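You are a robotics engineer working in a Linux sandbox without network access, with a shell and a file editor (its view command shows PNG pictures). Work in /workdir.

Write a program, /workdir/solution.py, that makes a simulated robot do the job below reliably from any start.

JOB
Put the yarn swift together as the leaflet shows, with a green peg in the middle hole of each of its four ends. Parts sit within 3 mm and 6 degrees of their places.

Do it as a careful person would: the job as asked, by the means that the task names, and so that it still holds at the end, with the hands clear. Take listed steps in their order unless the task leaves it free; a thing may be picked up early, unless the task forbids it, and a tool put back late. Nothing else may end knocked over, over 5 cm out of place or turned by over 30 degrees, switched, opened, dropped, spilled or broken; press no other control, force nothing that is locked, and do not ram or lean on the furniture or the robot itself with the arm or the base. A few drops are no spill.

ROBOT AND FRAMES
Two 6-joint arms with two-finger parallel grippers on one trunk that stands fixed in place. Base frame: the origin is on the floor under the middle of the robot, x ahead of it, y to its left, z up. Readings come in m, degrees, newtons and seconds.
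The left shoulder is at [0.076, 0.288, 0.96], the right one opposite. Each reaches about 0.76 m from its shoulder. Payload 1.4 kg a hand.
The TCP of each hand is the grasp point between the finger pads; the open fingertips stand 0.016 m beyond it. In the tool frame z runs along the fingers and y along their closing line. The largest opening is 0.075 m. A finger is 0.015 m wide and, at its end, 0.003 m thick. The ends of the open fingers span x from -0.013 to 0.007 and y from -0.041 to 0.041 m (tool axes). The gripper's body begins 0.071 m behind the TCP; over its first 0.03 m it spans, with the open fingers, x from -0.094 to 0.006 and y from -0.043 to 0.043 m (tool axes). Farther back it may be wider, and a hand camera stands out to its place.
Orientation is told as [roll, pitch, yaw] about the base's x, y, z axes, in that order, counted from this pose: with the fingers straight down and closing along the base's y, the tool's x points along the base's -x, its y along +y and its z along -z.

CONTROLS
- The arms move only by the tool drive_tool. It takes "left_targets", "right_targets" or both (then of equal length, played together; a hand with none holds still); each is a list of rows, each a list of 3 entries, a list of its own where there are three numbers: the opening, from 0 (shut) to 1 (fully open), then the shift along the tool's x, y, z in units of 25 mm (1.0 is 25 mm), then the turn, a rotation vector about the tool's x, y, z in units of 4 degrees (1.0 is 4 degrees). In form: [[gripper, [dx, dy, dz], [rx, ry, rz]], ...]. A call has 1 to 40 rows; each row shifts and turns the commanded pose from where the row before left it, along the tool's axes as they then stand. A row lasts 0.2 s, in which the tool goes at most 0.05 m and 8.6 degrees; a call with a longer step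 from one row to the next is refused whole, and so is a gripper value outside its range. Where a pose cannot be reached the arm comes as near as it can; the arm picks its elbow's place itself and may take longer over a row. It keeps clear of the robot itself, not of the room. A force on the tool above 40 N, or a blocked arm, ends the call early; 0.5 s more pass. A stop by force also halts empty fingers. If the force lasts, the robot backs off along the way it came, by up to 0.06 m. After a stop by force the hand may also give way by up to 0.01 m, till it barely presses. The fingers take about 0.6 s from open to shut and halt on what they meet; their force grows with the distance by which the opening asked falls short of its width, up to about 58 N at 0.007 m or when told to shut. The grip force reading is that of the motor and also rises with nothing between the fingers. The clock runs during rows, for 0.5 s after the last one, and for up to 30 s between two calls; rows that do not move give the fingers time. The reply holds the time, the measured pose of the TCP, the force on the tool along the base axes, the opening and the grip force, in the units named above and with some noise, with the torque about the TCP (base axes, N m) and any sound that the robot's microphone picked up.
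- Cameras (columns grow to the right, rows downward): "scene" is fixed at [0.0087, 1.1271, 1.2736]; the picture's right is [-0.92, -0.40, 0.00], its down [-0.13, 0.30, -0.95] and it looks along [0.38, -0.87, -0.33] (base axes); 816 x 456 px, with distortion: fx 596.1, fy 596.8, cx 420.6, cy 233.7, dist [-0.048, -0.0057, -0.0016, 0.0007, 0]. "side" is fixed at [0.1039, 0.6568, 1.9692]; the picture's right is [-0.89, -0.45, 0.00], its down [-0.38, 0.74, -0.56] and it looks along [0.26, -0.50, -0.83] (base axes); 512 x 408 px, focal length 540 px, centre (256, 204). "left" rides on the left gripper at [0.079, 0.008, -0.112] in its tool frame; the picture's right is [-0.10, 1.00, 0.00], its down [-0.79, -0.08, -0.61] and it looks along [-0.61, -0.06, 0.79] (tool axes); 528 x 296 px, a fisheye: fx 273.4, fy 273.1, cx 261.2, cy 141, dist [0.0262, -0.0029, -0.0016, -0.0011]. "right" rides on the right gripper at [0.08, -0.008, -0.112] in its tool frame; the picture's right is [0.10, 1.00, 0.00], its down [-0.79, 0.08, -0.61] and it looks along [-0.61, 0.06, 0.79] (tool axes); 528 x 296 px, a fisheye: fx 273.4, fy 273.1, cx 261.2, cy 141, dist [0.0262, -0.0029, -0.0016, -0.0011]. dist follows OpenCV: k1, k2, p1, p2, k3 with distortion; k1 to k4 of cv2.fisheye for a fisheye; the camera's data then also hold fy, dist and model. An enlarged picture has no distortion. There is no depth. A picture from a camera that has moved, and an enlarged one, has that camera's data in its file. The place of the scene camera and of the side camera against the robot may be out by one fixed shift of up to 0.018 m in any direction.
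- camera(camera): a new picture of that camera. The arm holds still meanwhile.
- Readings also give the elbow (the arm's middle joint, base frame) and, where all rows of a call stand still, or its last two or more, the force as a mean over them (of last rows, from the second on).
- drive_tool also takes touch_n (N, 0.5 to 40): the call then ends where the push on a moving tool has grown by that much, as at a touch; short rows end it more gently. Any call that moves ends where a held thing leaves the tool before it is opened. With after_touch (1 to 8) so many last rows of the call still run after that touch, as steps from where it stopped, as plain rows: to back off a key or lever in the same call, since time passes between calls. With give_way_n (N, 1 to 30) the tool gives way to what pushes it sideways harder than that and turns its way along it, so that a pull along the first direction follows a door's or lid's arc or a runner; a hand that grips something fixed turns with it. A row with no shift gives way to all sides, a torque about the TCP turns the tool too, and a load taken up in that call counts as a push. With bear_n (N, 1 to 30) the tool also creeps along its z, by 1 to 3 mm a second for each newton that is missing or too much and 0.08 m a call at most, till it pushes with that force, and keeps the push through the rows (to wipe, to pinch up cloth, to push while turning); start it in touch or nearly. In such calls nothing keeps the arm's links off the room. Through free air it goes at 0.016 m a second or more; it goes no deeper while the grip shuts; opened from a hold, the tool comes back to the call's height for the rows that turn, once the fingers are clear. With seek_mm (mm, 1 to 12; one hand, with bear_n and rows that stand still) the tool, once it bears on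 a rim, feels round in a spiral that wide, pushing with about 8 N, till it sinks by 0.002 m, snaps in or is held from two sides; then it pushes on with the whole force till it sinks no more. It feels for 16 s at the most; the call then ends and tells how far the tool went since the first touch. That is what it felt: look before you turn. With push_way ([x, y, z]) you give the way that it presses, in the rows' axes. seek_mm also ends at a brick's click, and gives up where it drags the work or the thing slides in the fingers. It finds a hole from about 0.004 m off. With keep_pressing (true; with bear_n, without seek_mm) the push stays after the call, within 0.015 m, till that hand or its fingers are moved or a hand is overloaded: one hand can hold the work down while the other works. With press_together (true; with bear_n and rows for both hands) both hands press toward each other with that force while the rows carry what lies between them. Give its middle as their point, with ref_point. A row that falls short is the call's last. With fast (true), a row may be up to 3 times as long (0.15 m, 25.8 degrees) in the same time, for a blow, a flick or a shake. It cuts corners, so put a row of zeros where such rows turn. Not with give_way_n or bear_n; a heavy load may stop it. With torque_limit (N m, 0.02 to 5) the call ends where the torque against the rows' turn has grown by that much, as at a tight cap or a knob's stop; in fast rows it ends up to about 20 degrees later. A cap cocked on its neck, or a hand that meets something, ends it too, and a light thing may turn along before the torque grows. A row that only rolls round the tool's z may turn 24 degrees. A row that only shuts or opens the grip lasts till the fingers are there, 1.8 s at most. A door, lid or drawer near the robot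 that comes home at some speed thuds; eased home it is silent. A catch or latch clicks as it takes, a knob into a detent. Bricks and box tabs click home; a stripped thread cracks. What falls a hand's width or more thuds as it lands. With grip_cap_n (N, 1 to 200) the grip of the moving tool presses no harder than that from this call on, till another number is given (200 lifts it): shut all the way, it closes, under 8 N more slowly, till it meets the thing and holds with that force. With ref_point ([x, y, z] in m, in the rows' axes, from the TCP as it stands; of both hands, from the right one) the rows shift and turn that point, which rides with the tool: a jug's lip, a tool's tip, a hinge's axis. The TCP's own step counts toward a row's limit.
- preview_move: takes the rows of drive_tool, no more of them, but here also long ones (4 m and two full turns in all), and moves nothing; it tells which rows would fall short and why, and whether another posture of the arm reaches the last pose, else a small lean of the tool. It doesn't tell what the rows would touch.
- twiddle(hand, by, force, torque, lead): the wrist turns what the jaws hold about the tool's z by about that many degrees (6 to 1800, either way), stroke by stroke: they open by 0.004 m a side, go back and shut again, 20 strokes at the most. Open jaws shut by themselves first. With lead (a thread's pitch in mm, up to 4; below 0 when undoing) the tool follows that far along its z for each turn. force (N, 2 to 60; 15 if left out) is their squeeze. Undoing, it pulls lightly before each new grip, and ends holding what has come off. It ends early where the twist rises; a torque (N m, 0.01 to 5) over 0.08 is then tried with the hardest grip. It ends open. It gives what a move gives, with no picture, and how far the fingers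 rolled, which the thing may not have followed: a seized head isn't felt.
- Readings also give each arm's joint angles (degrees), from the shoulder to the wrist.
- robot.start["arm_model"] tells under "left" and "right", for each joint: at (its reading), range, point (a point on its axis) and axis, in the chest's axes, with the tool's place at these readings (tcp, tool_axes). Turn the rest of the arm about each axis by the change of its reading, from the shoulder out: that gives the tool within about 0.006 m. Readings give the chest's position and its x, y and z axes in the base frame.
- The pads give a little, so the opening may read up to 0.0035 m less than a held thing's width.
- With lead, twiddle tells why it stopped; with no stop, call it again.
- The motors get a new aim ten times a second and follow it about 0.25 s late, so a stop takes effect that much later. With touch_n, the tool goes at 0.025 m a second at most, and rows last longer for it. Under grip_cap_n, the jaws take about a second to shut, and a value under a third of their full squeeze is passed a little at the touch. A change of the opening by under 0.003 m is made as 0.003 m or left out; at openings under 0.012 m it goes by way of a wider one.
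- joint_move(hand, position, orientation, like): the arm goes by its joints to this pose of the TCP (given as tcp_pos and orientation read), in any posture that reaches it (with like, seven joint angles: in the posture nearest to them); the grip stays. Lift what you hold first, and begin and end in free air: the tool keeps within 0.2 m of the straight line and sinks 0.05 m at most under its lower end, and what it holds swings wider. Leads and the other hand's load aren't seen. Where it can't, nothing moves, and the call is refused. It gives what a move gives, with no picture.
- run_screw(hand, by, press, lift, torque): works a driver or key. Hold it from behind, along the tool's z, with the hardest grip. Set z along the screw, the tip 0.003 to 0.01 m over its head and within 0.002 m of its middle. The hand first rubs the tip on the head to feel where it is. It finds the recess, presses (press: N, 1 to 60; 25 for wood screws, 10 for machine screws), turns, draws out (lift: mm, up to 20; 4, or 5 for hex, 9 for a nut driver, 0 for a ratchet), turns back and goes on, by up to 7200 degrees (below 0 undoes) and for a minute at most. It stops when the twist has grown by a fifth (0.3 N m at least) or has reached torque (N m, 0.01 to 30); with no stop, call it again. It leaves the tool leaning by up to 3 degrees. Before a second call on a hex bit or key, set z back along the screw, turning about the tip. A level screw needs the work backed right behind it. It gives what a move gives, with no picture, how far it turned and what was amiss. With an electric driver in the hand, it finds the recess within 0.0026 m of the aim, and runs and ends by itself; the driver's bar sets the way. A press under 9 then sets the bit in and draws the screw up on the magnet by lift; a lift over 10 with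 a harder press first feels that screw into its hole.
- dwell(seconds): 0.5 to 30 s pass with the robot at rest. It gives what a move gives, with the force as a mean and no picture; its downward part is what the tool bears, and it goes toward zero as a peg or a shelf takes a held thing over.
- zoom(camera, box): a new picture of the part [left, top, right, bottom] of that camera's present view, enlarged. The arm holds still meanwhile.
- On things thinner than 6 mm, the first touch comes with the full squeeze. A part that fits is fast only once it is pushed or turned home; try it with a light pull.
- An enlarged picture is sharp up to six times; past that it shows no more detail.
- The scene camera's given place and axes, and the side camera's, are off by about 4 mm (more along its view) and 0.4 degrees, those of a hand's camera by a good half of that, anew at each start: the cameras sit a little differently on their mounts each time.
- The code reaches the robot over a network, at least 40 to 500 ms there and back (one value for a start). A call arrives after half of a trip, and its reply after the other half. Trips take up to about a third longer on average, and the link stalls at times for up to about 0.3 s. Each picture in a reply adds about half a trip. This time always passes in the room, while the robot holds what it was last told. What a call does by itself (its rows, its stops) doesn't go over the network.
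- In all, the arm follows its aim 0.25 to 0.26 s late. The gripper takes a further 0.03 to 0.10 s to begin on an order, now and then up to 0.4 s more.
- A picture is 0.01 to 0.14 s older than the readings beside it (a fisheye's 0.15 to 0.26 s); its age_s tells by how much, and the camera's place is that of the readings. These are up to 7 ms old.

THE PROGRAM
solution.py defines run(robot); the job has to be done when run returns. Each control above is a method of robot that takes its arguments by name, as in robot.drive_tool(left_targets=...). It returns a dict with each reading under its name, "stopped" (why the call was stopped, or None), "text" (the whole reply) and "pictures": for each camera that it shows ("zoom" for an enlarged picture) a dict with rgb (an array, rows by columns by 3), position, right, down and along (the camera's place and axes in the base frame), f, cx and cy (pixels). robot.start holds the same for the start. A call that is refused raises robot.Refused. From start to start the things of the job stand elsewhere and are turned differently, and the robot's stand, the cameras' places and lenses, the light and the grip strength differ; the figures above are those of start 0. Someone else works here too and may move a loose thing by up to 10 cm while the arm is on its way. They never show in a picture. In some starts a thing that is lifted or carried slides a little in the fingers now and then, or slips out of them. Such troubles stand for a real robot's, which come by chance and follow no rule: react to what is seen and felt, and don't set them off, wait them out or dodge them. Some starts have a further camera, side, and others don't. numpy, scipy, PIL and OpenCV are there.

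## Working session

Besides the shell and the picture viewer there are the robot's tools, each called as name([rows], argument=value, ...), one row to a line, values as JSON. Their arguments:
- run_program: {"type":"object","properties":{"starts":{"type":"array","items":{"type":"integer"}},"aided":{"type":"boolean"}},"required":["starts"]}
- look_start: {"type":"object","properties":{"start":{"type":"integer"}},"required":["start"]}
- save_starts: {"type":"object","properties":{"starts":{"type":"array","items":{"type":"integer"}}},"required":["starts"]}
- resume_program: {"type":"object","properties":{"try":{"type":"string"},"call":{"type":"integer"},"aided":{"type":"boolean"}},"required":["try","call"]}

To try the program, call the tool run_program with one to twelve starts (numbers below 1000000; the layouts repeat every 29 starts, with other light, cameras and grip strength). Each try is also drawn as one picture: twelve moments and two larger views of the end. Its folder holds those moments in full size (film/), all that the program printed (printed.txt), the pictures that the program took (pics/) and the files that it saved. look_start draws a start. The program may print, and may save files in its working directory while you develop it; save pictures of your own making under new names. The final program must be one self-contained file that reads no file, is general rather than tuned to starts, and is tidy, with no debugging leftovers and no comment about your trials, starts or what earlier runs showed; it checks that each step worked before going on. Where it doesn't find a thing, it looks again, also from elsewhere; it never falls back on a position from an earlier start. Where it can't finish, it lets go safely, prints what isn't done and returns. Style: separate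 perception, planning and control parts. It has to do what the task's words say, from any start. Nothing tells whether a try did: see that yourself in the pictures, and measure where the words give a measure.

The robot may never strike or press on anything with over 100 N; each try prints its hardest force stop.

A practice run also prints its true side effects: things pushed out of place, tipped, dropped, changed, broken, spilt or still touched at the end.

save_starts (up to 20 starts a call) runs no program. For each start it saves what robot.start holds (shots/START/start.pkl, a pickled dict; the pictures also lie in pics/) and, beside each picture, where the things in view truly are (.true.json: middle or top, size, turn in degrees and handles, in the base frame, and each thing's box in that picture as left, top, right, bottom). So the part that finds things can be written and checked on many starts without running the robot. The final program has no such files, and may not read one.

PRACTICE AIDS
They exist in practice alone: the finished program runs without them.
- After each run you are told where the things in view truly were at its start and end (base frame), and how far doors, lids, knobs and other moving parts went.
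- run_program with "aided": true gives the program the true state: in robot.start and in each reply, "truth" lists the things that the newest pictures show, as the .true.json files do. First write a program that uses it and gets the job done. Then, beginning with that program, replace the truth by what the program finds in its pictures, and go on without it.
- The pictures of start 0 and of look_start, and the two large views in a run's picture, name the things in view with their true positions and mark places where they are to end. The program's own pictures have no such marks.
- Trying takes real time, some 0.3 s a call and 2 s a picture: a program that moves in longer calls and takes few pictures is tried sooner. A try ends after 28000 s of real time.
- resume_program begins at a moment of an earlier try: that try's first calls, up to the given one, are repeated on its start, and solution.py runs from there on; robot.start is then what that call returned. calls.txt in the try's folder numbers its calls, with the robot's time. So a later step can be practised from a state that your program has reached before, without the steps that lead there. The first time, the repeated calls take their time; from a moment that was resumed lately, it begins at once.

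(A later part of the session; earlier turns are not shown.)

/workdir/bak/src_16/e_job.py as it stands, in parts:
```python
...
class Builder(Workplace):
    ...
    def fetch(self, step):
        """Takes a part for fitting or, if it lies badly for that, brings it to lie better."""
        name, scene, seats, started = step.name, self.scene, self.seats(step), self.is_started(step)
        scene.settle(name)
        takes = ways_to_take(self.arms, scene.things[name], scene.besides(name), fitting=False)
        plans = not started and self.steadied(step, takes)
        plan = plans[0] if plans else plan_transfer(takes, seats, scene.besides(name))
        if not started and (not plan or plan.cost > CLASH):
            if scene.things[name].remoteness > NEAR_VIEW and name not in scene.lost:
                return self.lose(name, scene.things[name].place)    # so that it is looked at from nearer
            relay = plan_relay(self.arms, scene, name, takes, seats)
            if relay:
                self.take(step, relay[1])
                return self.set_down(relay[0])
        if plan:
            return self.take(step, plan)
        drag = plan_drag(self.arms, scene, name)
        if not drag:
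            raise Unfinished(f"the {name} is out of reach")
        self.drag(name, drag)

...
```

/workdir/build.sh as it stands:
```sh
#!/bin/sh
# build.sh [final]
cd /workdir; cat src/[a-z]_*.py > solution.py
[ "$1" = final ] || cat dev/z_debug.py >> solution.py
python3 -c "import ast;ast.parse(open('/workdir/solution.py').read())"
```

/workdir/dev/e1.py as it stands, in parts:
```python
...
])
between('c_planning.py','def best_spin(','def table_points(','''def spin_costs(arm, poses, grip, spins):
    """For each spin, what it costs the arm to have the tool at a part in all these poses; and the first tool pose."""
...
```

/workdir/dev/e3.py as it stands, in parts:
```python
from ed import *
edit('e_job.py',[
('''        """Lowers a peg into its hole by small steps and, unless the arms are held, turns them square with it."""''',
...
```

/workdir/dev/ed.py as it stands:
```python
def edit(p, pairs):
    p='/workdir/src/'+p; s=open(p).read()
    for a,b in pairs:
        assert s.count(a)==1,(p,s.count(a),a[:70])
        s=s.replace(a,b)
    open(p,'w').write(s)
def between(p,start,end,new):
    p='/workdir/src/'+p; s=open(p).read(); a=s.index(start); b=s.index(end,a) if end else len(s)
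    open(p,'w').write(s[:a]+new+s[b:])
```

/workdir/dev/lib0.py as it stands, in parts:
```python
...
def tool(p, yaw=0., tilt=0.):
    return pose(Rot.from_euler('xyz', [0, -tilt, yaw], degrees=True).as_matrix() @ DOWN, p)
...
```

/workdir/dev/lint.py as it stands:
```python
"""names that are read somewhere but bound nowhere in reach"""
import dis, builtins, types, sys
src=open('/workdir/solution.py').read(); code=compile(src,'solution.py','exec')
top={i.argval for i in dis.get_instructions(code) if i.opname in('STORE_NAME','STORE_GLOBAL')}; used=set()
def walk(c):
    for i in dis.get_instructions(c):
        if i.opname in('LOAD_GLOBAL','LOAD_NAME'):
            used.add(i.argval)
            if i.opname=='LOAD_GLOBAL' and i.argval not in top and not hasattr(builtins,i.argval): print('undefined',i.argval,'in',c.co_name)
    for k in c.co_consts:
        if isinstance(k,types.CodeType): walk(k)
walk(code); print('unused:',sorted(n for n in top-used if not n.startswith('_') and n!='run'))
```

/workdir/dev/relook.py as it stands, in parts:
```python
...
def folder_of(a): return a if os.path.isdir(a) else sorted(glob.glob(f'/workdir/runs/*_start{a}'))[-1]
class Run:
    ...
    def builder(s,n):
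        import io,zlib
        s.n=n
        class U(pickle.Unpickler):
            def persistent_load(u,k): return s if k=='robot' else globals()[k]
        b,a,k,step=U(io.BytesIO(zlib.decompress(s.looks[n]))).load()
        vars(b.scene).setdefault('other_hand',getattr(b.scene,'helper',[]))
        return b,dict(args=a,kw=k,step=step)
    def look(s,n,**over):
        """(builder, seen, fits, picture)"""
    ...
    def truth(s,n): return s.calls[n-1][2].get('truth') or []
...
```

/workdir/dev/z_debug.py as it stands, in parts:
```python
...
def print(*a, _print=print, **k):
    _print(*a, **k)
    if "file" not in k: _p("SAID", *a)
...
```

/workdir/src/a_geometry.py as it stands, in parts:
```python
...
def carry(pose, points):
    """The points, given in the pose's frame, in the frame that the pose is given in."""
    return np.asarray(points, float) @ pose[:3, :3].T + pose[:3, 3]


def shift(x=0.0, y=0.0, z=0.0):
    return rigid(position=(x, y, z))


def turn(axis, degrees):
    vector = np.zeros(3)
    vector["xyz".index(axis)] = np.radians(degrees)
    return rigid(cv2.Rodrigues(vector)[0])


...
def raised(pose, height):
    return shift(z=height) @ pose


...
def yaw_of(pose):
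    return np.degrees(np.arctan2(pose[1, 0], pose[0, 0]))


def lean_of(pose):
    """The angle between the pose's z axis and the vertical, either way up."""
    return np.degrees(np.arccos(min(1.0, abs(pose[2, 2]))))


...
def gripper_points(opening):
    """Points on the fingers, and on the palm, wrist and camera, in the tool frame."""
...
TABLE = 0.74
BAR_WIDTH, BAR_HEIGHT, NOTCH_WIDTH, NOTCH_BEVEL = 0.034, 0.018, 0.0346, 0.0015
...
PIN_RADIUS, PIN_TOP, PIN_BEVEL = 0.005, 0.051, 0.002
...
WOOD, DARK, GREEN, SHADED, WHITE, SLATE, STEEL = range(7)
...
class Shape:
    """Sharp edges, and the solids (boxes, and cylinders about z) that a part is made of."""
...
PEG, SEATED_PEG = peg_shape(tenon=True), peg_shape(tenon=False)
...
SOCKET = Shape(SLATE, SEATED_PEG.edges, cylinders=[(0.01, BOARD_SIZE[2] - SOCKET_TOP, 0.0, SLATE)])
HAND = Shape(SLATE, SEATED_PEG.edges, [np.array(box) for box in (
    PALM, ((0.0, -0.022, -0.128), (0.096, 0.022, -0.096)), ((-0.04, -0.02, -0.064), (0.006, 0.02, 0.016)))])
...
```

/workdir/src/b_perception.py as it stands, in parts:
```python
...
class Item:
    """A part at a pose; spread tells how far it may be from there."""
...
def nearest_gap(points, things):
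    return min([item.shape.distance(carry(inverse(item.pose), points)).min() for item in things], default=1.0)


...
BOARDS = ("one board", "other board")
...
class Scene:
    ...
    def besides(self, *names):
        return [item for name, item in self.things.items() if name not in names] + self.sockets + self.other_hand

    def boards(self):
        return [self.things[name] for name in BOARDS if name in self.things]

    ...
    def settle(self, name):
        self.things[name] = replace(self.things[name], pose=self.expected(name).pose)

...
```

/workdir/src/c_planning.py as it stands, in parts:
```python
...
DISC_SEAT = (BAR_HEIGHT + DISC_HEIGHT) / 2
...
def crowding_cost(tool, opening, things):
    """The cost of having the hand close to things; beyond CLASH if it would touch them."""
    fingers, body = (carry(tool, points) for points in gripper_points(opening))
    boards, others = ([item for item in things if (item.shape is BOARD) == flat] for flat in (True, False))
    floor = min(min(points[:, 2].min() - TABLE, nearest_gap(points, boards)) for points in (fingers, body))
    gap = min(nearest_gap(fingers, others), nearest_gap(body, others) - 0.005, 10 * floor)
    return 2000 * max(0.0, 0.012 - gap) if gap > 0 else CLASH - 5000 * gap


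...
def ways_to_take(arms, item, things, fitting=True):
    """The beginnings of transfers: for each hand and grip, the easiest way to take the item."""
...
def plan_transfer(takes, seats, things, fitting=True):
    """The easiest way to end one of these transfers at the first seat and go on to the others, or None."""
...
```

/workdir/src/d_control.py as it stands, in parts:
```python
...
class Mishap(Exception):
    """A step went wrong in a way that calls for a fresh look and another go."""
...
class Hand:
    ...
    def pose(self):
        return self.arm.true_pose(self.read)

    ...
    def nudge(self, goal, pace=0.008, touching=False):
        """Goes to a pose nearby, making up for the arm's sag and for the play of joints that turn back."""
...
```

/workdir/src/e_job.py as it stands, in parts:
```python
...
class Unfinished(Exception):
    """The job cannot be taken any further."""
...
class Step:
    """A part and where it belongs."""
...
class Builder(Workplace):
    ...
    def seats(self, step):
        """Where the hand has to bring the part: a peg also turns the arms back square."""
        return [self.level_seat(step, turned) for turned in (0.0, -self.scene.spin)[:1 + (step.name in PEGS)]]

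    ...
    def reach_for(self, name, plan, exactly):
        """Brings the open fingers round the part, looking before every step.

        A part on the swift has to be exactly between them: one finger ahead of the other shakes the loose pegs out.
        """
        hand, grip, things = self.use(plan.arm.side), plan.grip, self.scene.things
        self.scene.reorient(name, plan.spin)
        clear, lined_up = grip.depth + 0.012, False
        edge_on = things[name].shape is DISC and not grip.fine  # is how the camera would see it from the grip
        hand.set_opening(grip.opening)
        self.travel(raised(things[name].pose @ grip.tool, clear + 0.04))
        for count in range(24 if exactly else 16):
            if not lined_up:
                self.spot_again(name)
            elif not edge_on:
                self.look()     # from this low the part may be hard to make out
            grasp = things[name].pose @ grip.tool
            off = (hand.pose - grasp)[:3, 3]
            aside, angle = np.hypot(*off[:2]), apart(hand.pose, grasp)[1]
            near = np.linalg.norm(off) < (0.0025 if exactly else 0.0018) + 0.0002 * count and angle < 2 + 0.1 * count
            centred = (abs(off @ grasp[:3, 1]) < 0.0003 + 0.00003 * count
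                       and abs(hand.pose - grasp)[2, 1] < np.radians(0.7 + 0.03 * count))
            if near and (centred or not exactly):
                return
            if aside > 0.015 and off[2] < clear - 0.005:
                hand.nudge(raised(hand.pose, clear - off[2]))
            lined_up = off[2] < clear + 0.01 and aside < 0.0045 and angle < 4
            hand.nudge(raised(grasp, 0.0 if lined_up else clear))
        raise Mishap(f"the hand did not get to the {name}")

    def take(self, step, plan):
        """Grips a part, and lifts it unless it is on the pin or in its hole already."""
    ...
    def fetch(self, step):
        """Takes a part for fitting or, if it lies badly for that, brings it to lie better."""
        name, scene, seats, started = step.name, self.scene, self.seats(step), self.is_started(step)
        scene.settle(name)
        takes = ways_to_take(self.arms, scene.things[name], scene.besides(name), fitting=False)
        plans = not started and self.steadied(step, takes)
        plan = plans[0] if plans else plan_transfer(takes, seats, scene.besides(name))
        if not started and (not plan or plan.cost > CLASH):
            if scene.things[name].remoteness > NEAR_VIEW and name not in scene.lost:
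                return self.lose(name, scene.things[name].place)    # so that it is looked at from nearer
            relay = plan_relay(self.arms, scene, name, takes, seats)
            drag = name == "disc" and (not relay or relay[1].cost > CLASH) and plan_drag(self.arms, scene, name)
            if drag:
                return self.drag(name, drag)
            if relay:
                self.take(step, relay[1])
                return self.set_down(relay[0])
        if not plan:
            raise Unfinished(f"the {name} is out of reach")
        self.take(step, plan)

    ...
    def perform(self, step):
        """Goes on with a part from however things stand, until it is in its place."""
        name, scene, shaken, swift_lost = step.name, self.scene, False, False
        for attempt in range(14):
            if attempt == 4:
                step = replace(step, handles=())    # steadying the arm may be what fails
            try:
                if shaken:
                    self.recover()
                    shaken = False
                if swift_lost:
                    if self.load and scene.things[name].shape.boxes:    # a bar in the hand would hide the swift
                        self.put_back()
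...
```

View /workdir/dev/m2.png

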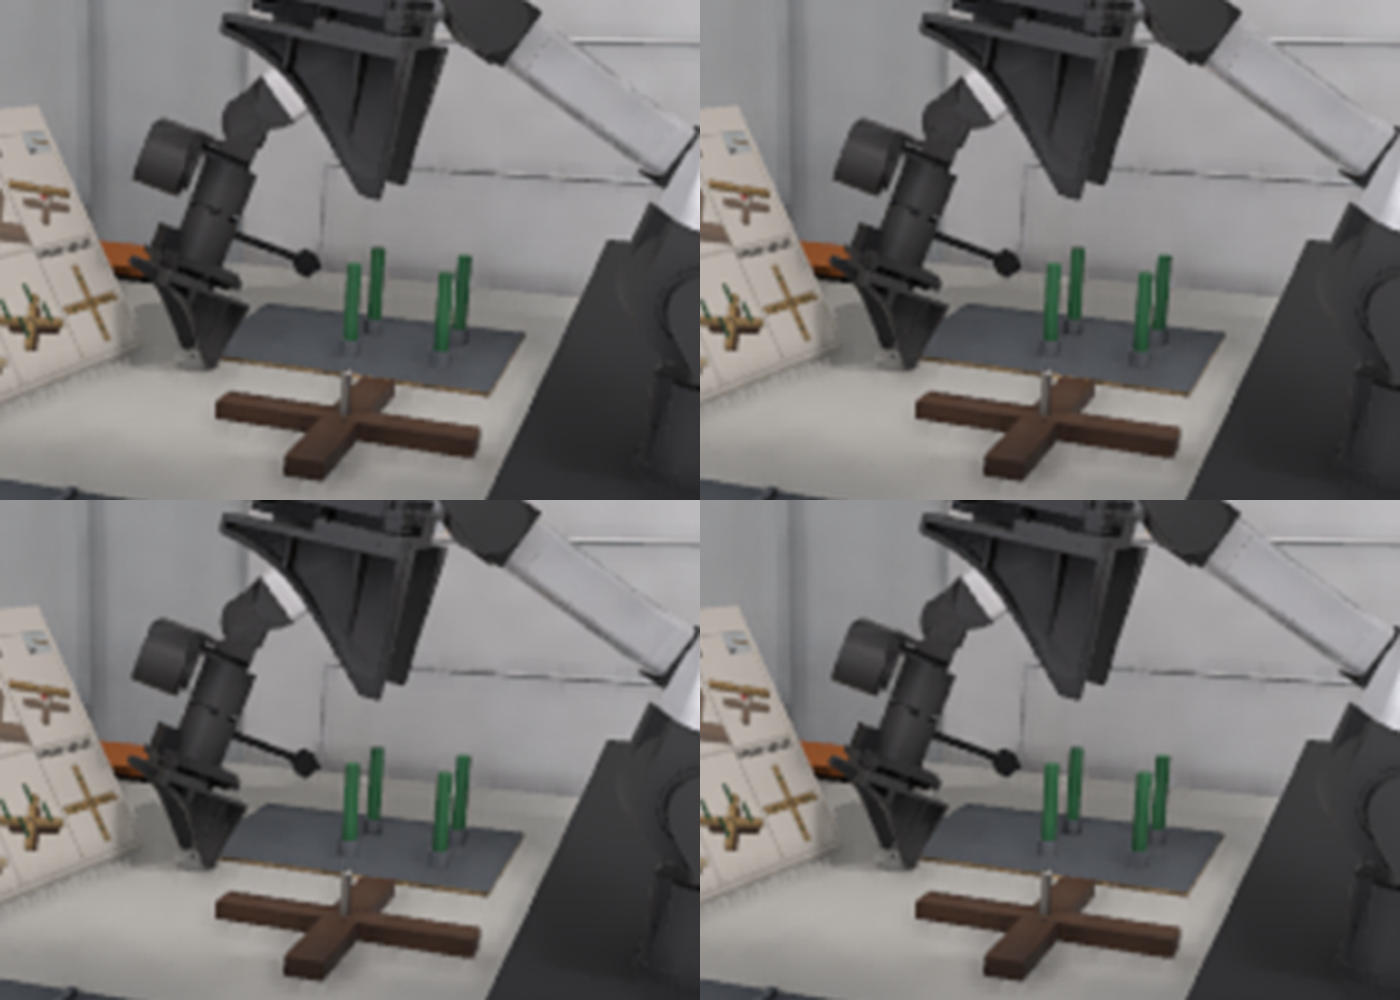

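```bash
cd /workdir/dev && grep -n "^FINGER_SECTIONS" -A4 ../src/a_geometry.py; cat > t102.py <<'E'
from relook import *
R=Run(folder_of('219'))
for n in (74,78,90,104,113,123):
    b,seen,fits,q=R.look(n)
    sc=b.scene; tool=b.hand.pose
    f,body=(carry(tool,p) for p in gripper_points(b.hand.opening))
    print(n,'tcp',np.round(tool[:3,3],4),'disc',np.round(sc.things['disc'].place,4),'lowest',round(f[:,2].min(),4))
    for k in BOARDS:
        it=sc.things[k]; print('   ',k,np.round(it.place,4),round(yaw_of(it.pose),1),'gap',round(1000*nearest_gap(f,[it]),1), 'flat gap', round(1000*nearest_gap(f[f[:,2]<f[:,2].min()+0.006]*(1,1,0)+(0,0,0.743),[it]),1))
    print('   truth',[(t['name'],t.get('middle'),t.get('turn'),t.get('size')) for t in R.truth(n) if 'board' in t['name'] or 'disc' in t['name']])
    print('   tips',np.round(f[np.argsort(f[:,2])[:6]],4).tolist())
E
timeout 300 python3 t102.py
```

```text
229:FINGER_SECTIONS = [(0.016, -0.013, 0.005, 0.003), (0.0, -0.022, 0.006, 0.007),
230-                   (-0.02, -0.036, 0.006, 0.014), (-0.058, -0.08, 0.006, 0.029),
231-                   (-0.075, -0.094, 0.006, 0.029)]
232-PALM = ((-0.094, -0.048, -0.2), (0.006, 0.048, -0.064))
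233-
74 tcp [ 0.55 -0.12  0.82] disc [ 0.55 -0.11  0.75] lowest 0.8064
    one board [ 0.4  -0.27  0.75] -0.0 gap 62.2 flat gap 1.4
    other board [0.39 0.37 0.75] 4.4 gap 332.1 flat gap 334.8
   truth []
   tips [[0.5213, -0.092, 0.8064], [0.5235, -0.0941, 0.8064], [0.5695, -0.1408, 0.8067], [0.5716, -0.1429, 0.8067], [0.5243, -0.0891, 0.8081], [0.5264, -0.0912, 0.8081]]
78 tcp [ 0.54 -0.12  0.76] disc [ 0.55 -0.11  0.75] lowest 0.7476
    one board [ 0.4  -0.27  0.75] -0.0 gap 3.6 flat gap 0.4
    other board [0.39 0.37 0.75] 4.4 gap 307.7 flat gap 334.3
   truth []
   tips [[0.5697, -0.1423, 0.7476], [0.5676, -0.1401, 0.7476], [0.5214, -0.0938, 0.7477], [0.5193, -0.0917, 0.7477], [0.5727, -0.1393, 0.7493], [0.5706, -0.1372, 0.7493]]
90 tcp [ 0.54 -0.12  0.76] disc [ 0.55 -0.11  0.75] lowest 0.7476
    one board [ 0.4  -0.27  0.75] -0.0 gap 3.9 flat gap 1.3
    other board [0.39 0.37 0.75] 4.4 gap 309.2 flat gap 334.8
   truth []
   tips [[0.5707, -0.1426, 0.7476], [0.5686, -0.1405, 0.7476], [0.5223, -0.0943, 0.7479], [0.5202, -0.0921, 0.7479], [0.5737, -0.1396, 0.7493], [0.5716, -0.1375, 0.7493]]
104 tcp [ 0.54 -0.12  0.76] disc [ 0.55 -0.11  0.75] lowest 0.7476
    one board [ 0.4  -0.27  0.75] -0.0 gap 4.0 flat gap 1.4
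    other board [0.39 0.37 0.75] 4.4 gap 308.6 flat gap 335.1
   truth []
   tips [[0.5203, -0.0924, 0.7476], [0.5224, -0.0945, 0.7476], [0.5689, -0.1407, 0.7477], [0.571, -0.1429, 0.7477], [0.5233, -0.0895, 0.7493], [0.5254, -0.0916, 0.7493]]
113 tcp [ 0.54 -0.12  0.76] disc [ 0.55 -0.11  0.75] lowest 0.7473
    one board [ 0.4  -0.27  0.75] -0.0 gap 3.2 flat gap 0.4
    other board [0.39 0.37 0.75] 4.4 gap 308.2 flat gap 334.7
   truth []
   tips [[0.5194, -0.092, 0.7473], [0.5216, -0.0942, 0.7473], [0.5677, -0.1406, 0.7474], [0.5699, -0.1427, 0.7474], [0.5224, -0.0891, 0.749], [0.5245, -0.0912, 0.749]]
123 tcp [ 0.54 -0.12  0.76] disc [ 0.55 -0.11  0.75] lowest 0.7469
    one board [ 0.4  -0.27  0.75] -0.0 gap 5.0 flat gap 1.7
    other board [0.39 0.37 0.75] 4.4 gap 306.3 flat gap 332.7
   truth []
   tips [[0.5206, -0.09, 0.7469], [0.5227, -0.0921, 0.7469], [0.569, -0.1385, 0.7474], [0.5711, -0.1406, 0.7475], [0.5235, -0.0871, 0.7486], [0.5256, -0.0892, 0.7486]]
```

```bash
cd /workdir && grep -n "sockets\|besides(\|other_hand" src/b_perception.py src/a_geometry.py; grep -n "class Shape" -A45 src/a_geometry.py | head -80; grep -n "def nearest_gap" -A12 src/*.py; sed -n 520,575p src/b_perception.py
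```

```text
src/b_perception.py:456:        self.sockets = []   # those that pegs were taken from
src/b_perception.py:457:        self.other_hand = []    # the hand that is not at work, while it is near the swift
src/b_perception.py:459:    def besides(self, *names):
src/b_perception.py:460:        return [item for name, item in self.things.items() if name not in names] + self.sockets + self.other_hand
src/b_perception.py:469:        return self.besides(*names) + sweep
src/b_perception.py:648:        return [item for name, item in things.items() if name not in (*names, *BOARDS)] + self.scene.other_hand
311:class Shape:
312-    """Sharp edges, and the solids (boxes, and cylinders about z) that a part is made of."""
313-    colour: int
314-    edges: np.ndarray
315-    boxes: list = field(default_factory=list)        # (low corner, high corner)
316-    cylinders: list = field(default_factory=list)    # (radius, bottom, top, colour)
317-
318-    def bounds(self):
319-        return self.edges["point"].min(axis=0), self.edges["point"].max(axis=0)
320-
321-    def outline(self, eye):
322-        """The edges, with the lines at which the cylinders curve out of sight."""
323-        pieces, distance = [self.edges], np.hypot(eye[0], eye[1])
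324-        toward = unit([eye[0], eye[1], 0.0])
325-        for (radius, bottom, top, colour), sign in itertools.product(self.cylinders, (-1, 1)):
326-            if distance > radius:
327-                share = radius / distance
328-                out = share * toward + sign * np.sqrt(1 - share**2) * np.cross(UP, toward)
329-                pieces.append(straight_edge(radius * out + bottom * UP, radius * out + top * UP,
330-                                            unit(out + 0.2 * toward), unit(out - 0.2 * toward),
331-                                            colour, spacing=0.001))
332-        return np.concatenate(pieces)
333-
334-    def distance(self, points):
335-        """How far each point is from the part; below zero inside it."""
336-        gaps = [np.maximum(low - points, points - high) for low, high in self.boxes]
337-        gaps += [np.c_[np.hypot(points[:, 0], points[:, 1]) - radius,
338-                       np.maximum(bottom - points[:, 2], points[:, 2] - top)]
339-                 for radius, bottom, top, _ in self.cylinders]
340-        return np.min([np.linalg.norm(np.maximum(gap, 0), axis=1) + np.minimum(gap.max(axis=1), 0)
341-                       for gap in gaps], axis=0)
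342-
343-    def hides(self, points, eye):
344-        """Whether the sight line from each point to the eye passes through the part."""
345-        rays = eye - points
346-        rays[abs(rays) < 1e-9] = 1e-9
347-        hidden = np.zeros(len(points), bool)
348-        for low, high in self.boxes:
349-            a, b = (low - points) / rays, (high - points) / rays
350-            enter, leave = np.minimum(a, b).max(axis=1), np.maximum(a, b).min(axis=1)
351-            hidden |= (leave > np.maximum(enter, 0)) & (enter < 1)
352-        for radius, bottom, top, _ in self.cylinders:
353-            square = (rays[:, :2]**2).sum(axis=1)
354-            middle = -(points[:, :2] * rays[:, :2]).sum(axis=1) / square
355-            half = middle**2 - ((points[:, :2]**2).sum(axis=1) - radius**2) / square
356-            root = np.sqrt(np.maximum(half, 0))
src/b_perception.py:154:def nearest_gap(points, things):
src/b_perception.py-155-    return min([item.shape.distance(carry(inverse(item.pose), points)).min() for item in things], default=1.0)
src/b_perception.py-156-
src/b_perception.py-157-
src/b_perception.py-158-def visible_edges(picture, item, scene):
src/b_perception.py-159-    """The item's edge samples that the picture should show, with a flag for outline edges."""
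src/b_perception.py-160-    eye = carry(inverse(item.pose), picture.eye)
src/b_perception.py-161-    edges = item.shape.outline(eye)
src/b_perception.py-162-    sight = unit(eye - edges["point"])
src/b_perception.py-163-    one, other = (edges["face"] * sight).sum(axis=1), (edges["other_face"] * sight).sum(axis=1)
src/b_perception.py-164-    painted = np.isin(edges["colour"], (GREEN, SHADED))
src/b_perception.py-165-    top = painted & (edges["face"][:, 2] > 0.99)
src/b_perception.py-166-    # Seen at a flat angle, a peg's top mirrors what lies behind it, so the paint seems to end at the near rim.
        self.spin += turned(ARMS)
        self.arrange(set(self.built) - set(items))

    def settle(self, name):
        self.things[name] = replace(self.things[name], pose=self.expected(name).pose)

    def reorient(self, name, spin):
        """Turns a part's frame about its axis, by an angle that leaves the part looking the same."""
        self.things[name] = replace(self.things[name], pose=self.things[name].pose @ turn("z", spin))
        if name in self.built:
            self.built[name] = self.built[name] @ turn("z", spin)

    def arrange(self, names):
        for name in names:
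            self.things[name] = replace(self.things[name], pose=self.place_of(name))


class Reckoning:
    """A Kalman filter over both arms' errors and the things' places (x, y and yaw).

    A thing seen from two postures shows how the arm errs, and that in turn corrects the places
    of all the things that this arm has seen.
    """
    ARM_DOUBT = np.array([0.5, 0.8, 0.8, 4, 2, 4, 2.5, 2.5, 2.5, 25, 25, 25, 1, 1, 2, 0.3, 0.2, 0.2])
    TIP_DOUBT = 0.004       # the readings are much truer in position than in orientation
    PLANAR = [0, 1, 5]
    UNKNOWN, RESTLESS = spread(100, 0, 0, 30)[PLANAR], spread(0.7, 0, 0, 0.3)[PLANAR]

    def __init__(self, arms, scene):
        self.arms, self.scene = arms, scene
        self.joints = {arm.side: np.zeros(6) for arm in arms}
        blocks = {arm.side: self._arm_doubt(arm) for arm in arms}
        blocks.update(dict.fromkeys(SHAPES, np.diag(self.UNKNOWN**2)))
        self.covariance = block_diag(*blocks.values())
        ends = np.cumsum([len(block) for block in blocks.values()])
        self.slots = {name: np.arange(end - len(blocks[name]), end) for name, end in zip(blocks, ends)}

    def _arm_doubt(self, arm):
        doubt = np.diag(self.ARM_DOUBT**2)
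        slope = arm.sensitivity(shift(*ARM_ROOT[arm.side] + (0.38, 0, -0.1)) @ pointing(10))[:3]
        gain = doubt @ slope.T @ np.linalg.inv(slope @ doubt @ slope.T + self.TIP_DOUBT**2 * np.eye(3))
        return doubt - gain @ slope @ doubt

    def _fade(self, slots, kept, sizes):
        self.covariance[slots] *= kept
        self.covariance[:, slots] *= kept
        self.covariance[slots, slots] += np.square(sizes)

    def forget(self, name):
        self._fade(self.slots[name], 0.0, self.UNKNOWN)

    def expect(self, arm, read):
        """The tool's likely true pose at a new reading, and the covariance of that."""
        joints, slots = joints_of(arm.side, read)[0], self.slots[arm.side]
        kept = 0.98 * np.exp(-np.linalg.norm(joints - self.joints[arm.side]) / 60)
        sway = self.ARM_DOUBT[arm.SWAY] * (1 + (arm.joint_errors(read)[2] / 12)**2)
```

```bash
cd /workdir && python3 - <<'E'
import sys; sys.path.insert(0,'dev')
from ed import *
edit('a_geometry.py',[("HAND = Shape(SLATE","SNAG = Shape(SLATE, SEATED_PEG.edges, [np.array([(-0.004,) * 3, (0.004,) * 3])])\nHAND = Shape(SLATE")])
edit('b_perception.py',[
("        self.other_hand = []    # the hand","        self.snags = []     # where fingertips were held up on their way to a part\n        self.other_hand = []    # the hand"),
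("        return [item for name, item in self.things.items() if name not in names] + self.sockets + self.other_hand",
 "        things = [item for name, item in self.things.items() if name not in names]\n        return things + self.sockets + self.snags + self.other_hand")])
edit('c_planning.py',[
("min(points[:, 2].min() - TABLE, nearest_gap(points, boards)) for points","min(points[:, 2].min() - TABLE, nearest_gap(points, boards) - 0.0022) for points")])
edit('e_job.py',[
("""            hand.nudge(raised(grasp, 0.0 if lined_up else clear))
        raise Mishap(f"the hand did not get to the {name}")""",
"""            hand.nudge(raised(grasp, 0.0 if lined_up else clear))
        if off[2] > 0.003:
            self.scene.snags += [Item(SNAG, grasp @ shift(0, way * grip.opening / 2, 0.012)) for way in (-1, 1)]
        raise Mishap(f"the hand did not get to the {name}")"""),
("""        name, scene, shaken, swift_lost = step.name, self.scene, False, False
""","""        name, scene, shaken, swift_lost = step.name, self.scene, False, False
        scene.snags = []
"""),
("""        if not plan:
            raise Unfinished(f"the {name} is out of reach")
        self.take(step, plan)""","""        if plan:
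            self.take(step, plan)
        elif scene.snags:
            scene.snags = []
        else:
            raise Unfinished(f"the {name} is out of reach")"""),
])
E
./build.sh; python3 dev/lint.py; cd dev; sed -i "s/vars(b.scene).setdefault('other_hand'/vars(b.scene).setdefault('snags',[]); vars(b.scene).setdefault('other_hand'/" relook.py; cat > t103.py <<'E'
from relook import *
R=Run(folder_of('219'))
b,L=R.builder(74); sc=b.scene
step=Step("disc", shift(z=DISC_SEAT), None, PIN_TOP - BAR_HEIGHT / 2)
sc.settle('disc')
for k in range(4):
    takes=ways_to_take(b.arms, sc.things['disc'], sc.besides('disc'), fitting=False)
    p=plan_transfer(takes,b.seats(step),sc.besides('disc'))
    if not p: print('none'); break
    g=sc.things['disc'].pose@turn('z',p.spin)@p.grip.tool
    f=carry(g,gripper_points(p.grip.opening)[0])
    print(p.arm.side,p.spin,round(p.cost,1),'lean',round(lean_of(g),0),'gap',round(1000*nearest_gap(f,sc.boards()),1))
    sc.snags += [Item(SNAG, g @ shift(0, way * p.grip.opening / 2, 0.012)) for way in (-1, 1)]
E
timeout 300 python3 t103.py
```

```text
unused: []
right 15 20.9 lean 22.0 gap 10.0
right 270 23.9 lean 28.0 gap 4.2
right 45 48.4 lean 28.0 gap 22.0
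right 15 130.9 lean 22.0 gap 10.0
```

```bash
cd /workdir && cat dev/resume.py | head -40; python3 dev/resume.py 067_start219 70
```

```text
"""resume.py RUNFOLDER CALL : builds solution.py so that it goes on from the state after that call of the run (a step's start, or the call before a look)"""
import sys, pickle, base64, subprocess
L=pickle.load(open(f'/workdir/runs/{sys.argv[1]}/rec.pkl','rb'))['looks']; n=int(sys.argv[2])
subprocess.run('/workdir/build.sh')
open('/workdir/solution.py','a').write('_RESUME = %r\n'%base64.b64encode(L[-n] if -n in L else L[n+1]).decode())
```

resume_program(try="runs/067_start219", call=70, aided=true)

```text
start 219: the program ran to its end; ended at 614 s after 297 calls; force stops 0; side effects: none; picture: runs/068_start219/film.png
truly, at the start (base frame, m): swift base middle [0.466, 0.01, 0.77], turned -158.0 degrees; dark cross foot middle [0.402, 0.288, 0.763], turned 5.0 degrees; bearing disc middle [0.549, -0.11, 0.746], turned 18.0 degrees; swift arm middle [0.503, 0.375, 0.762], turned -1.0 degrees; swift arm middle [0.389, 0.448, 0.763], turned 5.0 degrees; green yarn peg middle [0.305, -0.205, 0.798], turned -90.0 degrees; green yarn peg middle [0.305, -0.305, 0.798], turned -90.0 degrees; green yarn peg middle [0.405, -0.205, 0.798], turned -90.0 degrees; green yarn peg middle [0.405, -0.305, 0.798], turned -90.0 degrees; swift peg board middle [0.405, -0.265, 0.752], turned -90.0 degrees; swift bar board middle [0.396, 0.368, 0.747], turned -85.0 degrees
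truly, at the end (base frame, m): swift base middle [0.345, 0.018, 0.77], turned -90.0 degrees; dark cross foot middle [0.345, 0.018, 0.749], turned 0.0 degrees; bearing disc middle [0.345, 0.018, 0.764], turned 2.0 degrees; swift arm middle [0.345, 0.018, 0.779], turned -89.0 degrees; swift arm middle [0.345, 0.018, 0.779], turned 1.0 degrees; green yarn peg middle [0.343, 0.123, 0.822], turned -1.0 degrees; green yarn peg middle [0.346, -0.087, 0.822], turned -56.0 degrees; green yarn peg middle [0.24, 0.017, 0.822], turned -45.0 degrees; green yarn peg middle [0.45, 0.019, 0.822], turned -41.0 degrees; swift peg board middle [0.403, -0.266, 0.752], turned -90.0 degrees; swift bar board middle [0.396, 0.368, 0.747], turned -85.0 degrees; closet door middle [0.277, -0.666, 1.056], slid to 0.88 (shut 0.0, open 0.88)
truly, parts that move: closet door slides from 0 (shut) to 880 (open) mm: 880 at the start, 880 to 880 on the way, 880 at the end
The yarn swift is together.
```

```bash
cd /workdir && rm -rf bak/src_21 && cp -r src bak/src_21 && ./build.sh final && python3 dev/lint.py; wc -l solution.py; python3 -c "import ast;ast.parse(open('solution.py').read())"; grep -n "open(\|pickle\|truth\|_RESUME\|import " solution.py; head -30 solution.py
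```

```text
unused: []
2500 solution.py
7:import contextlib
8:import copy
9:import functools
10:import itertools
11:from dataclasses import dataclass, field, replace
13:import cv2
14:import numpy as np
15:from scipy.linalg import block_diag
16:from scipy.spatial.distance import cdist
17:from scipy.spatial.transform import Rotation
"""Builds the yarn swift: base, cross foot, bearing disc, two arms, four pegs.

Every part is located by fitting its edge model to a hand camera's picture. The part in
the hand and the place where it belongs are measured in the same picture, so the arm's own
errors drop out. Lengths are in metres, angles in degrees unless a name says otherwise.
"""
import contextlib
import copy
import functools
import itertools
from dataclasses import dataclass, field, replace

import cv2
import numpy as np
from scipy.linalg import block_diag
from scipy.spatial.distance import cdist
from scipy.spatial.transform import Rotation

# ======================================================================================
# Geometry
# ======================================================================================

UP = np.array([0.0, 0.0, 1.0])
FINGERS_DOWN = np.diag([-1.0, 1.0, -1.0])


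def rigid(rotation=np.eye(3), position=(0.0, 0.0, 0.0)):
    pose = np.eye(4)
    pose[:3, :3], pose[:3, 3] = rotation, position
    return pose
```

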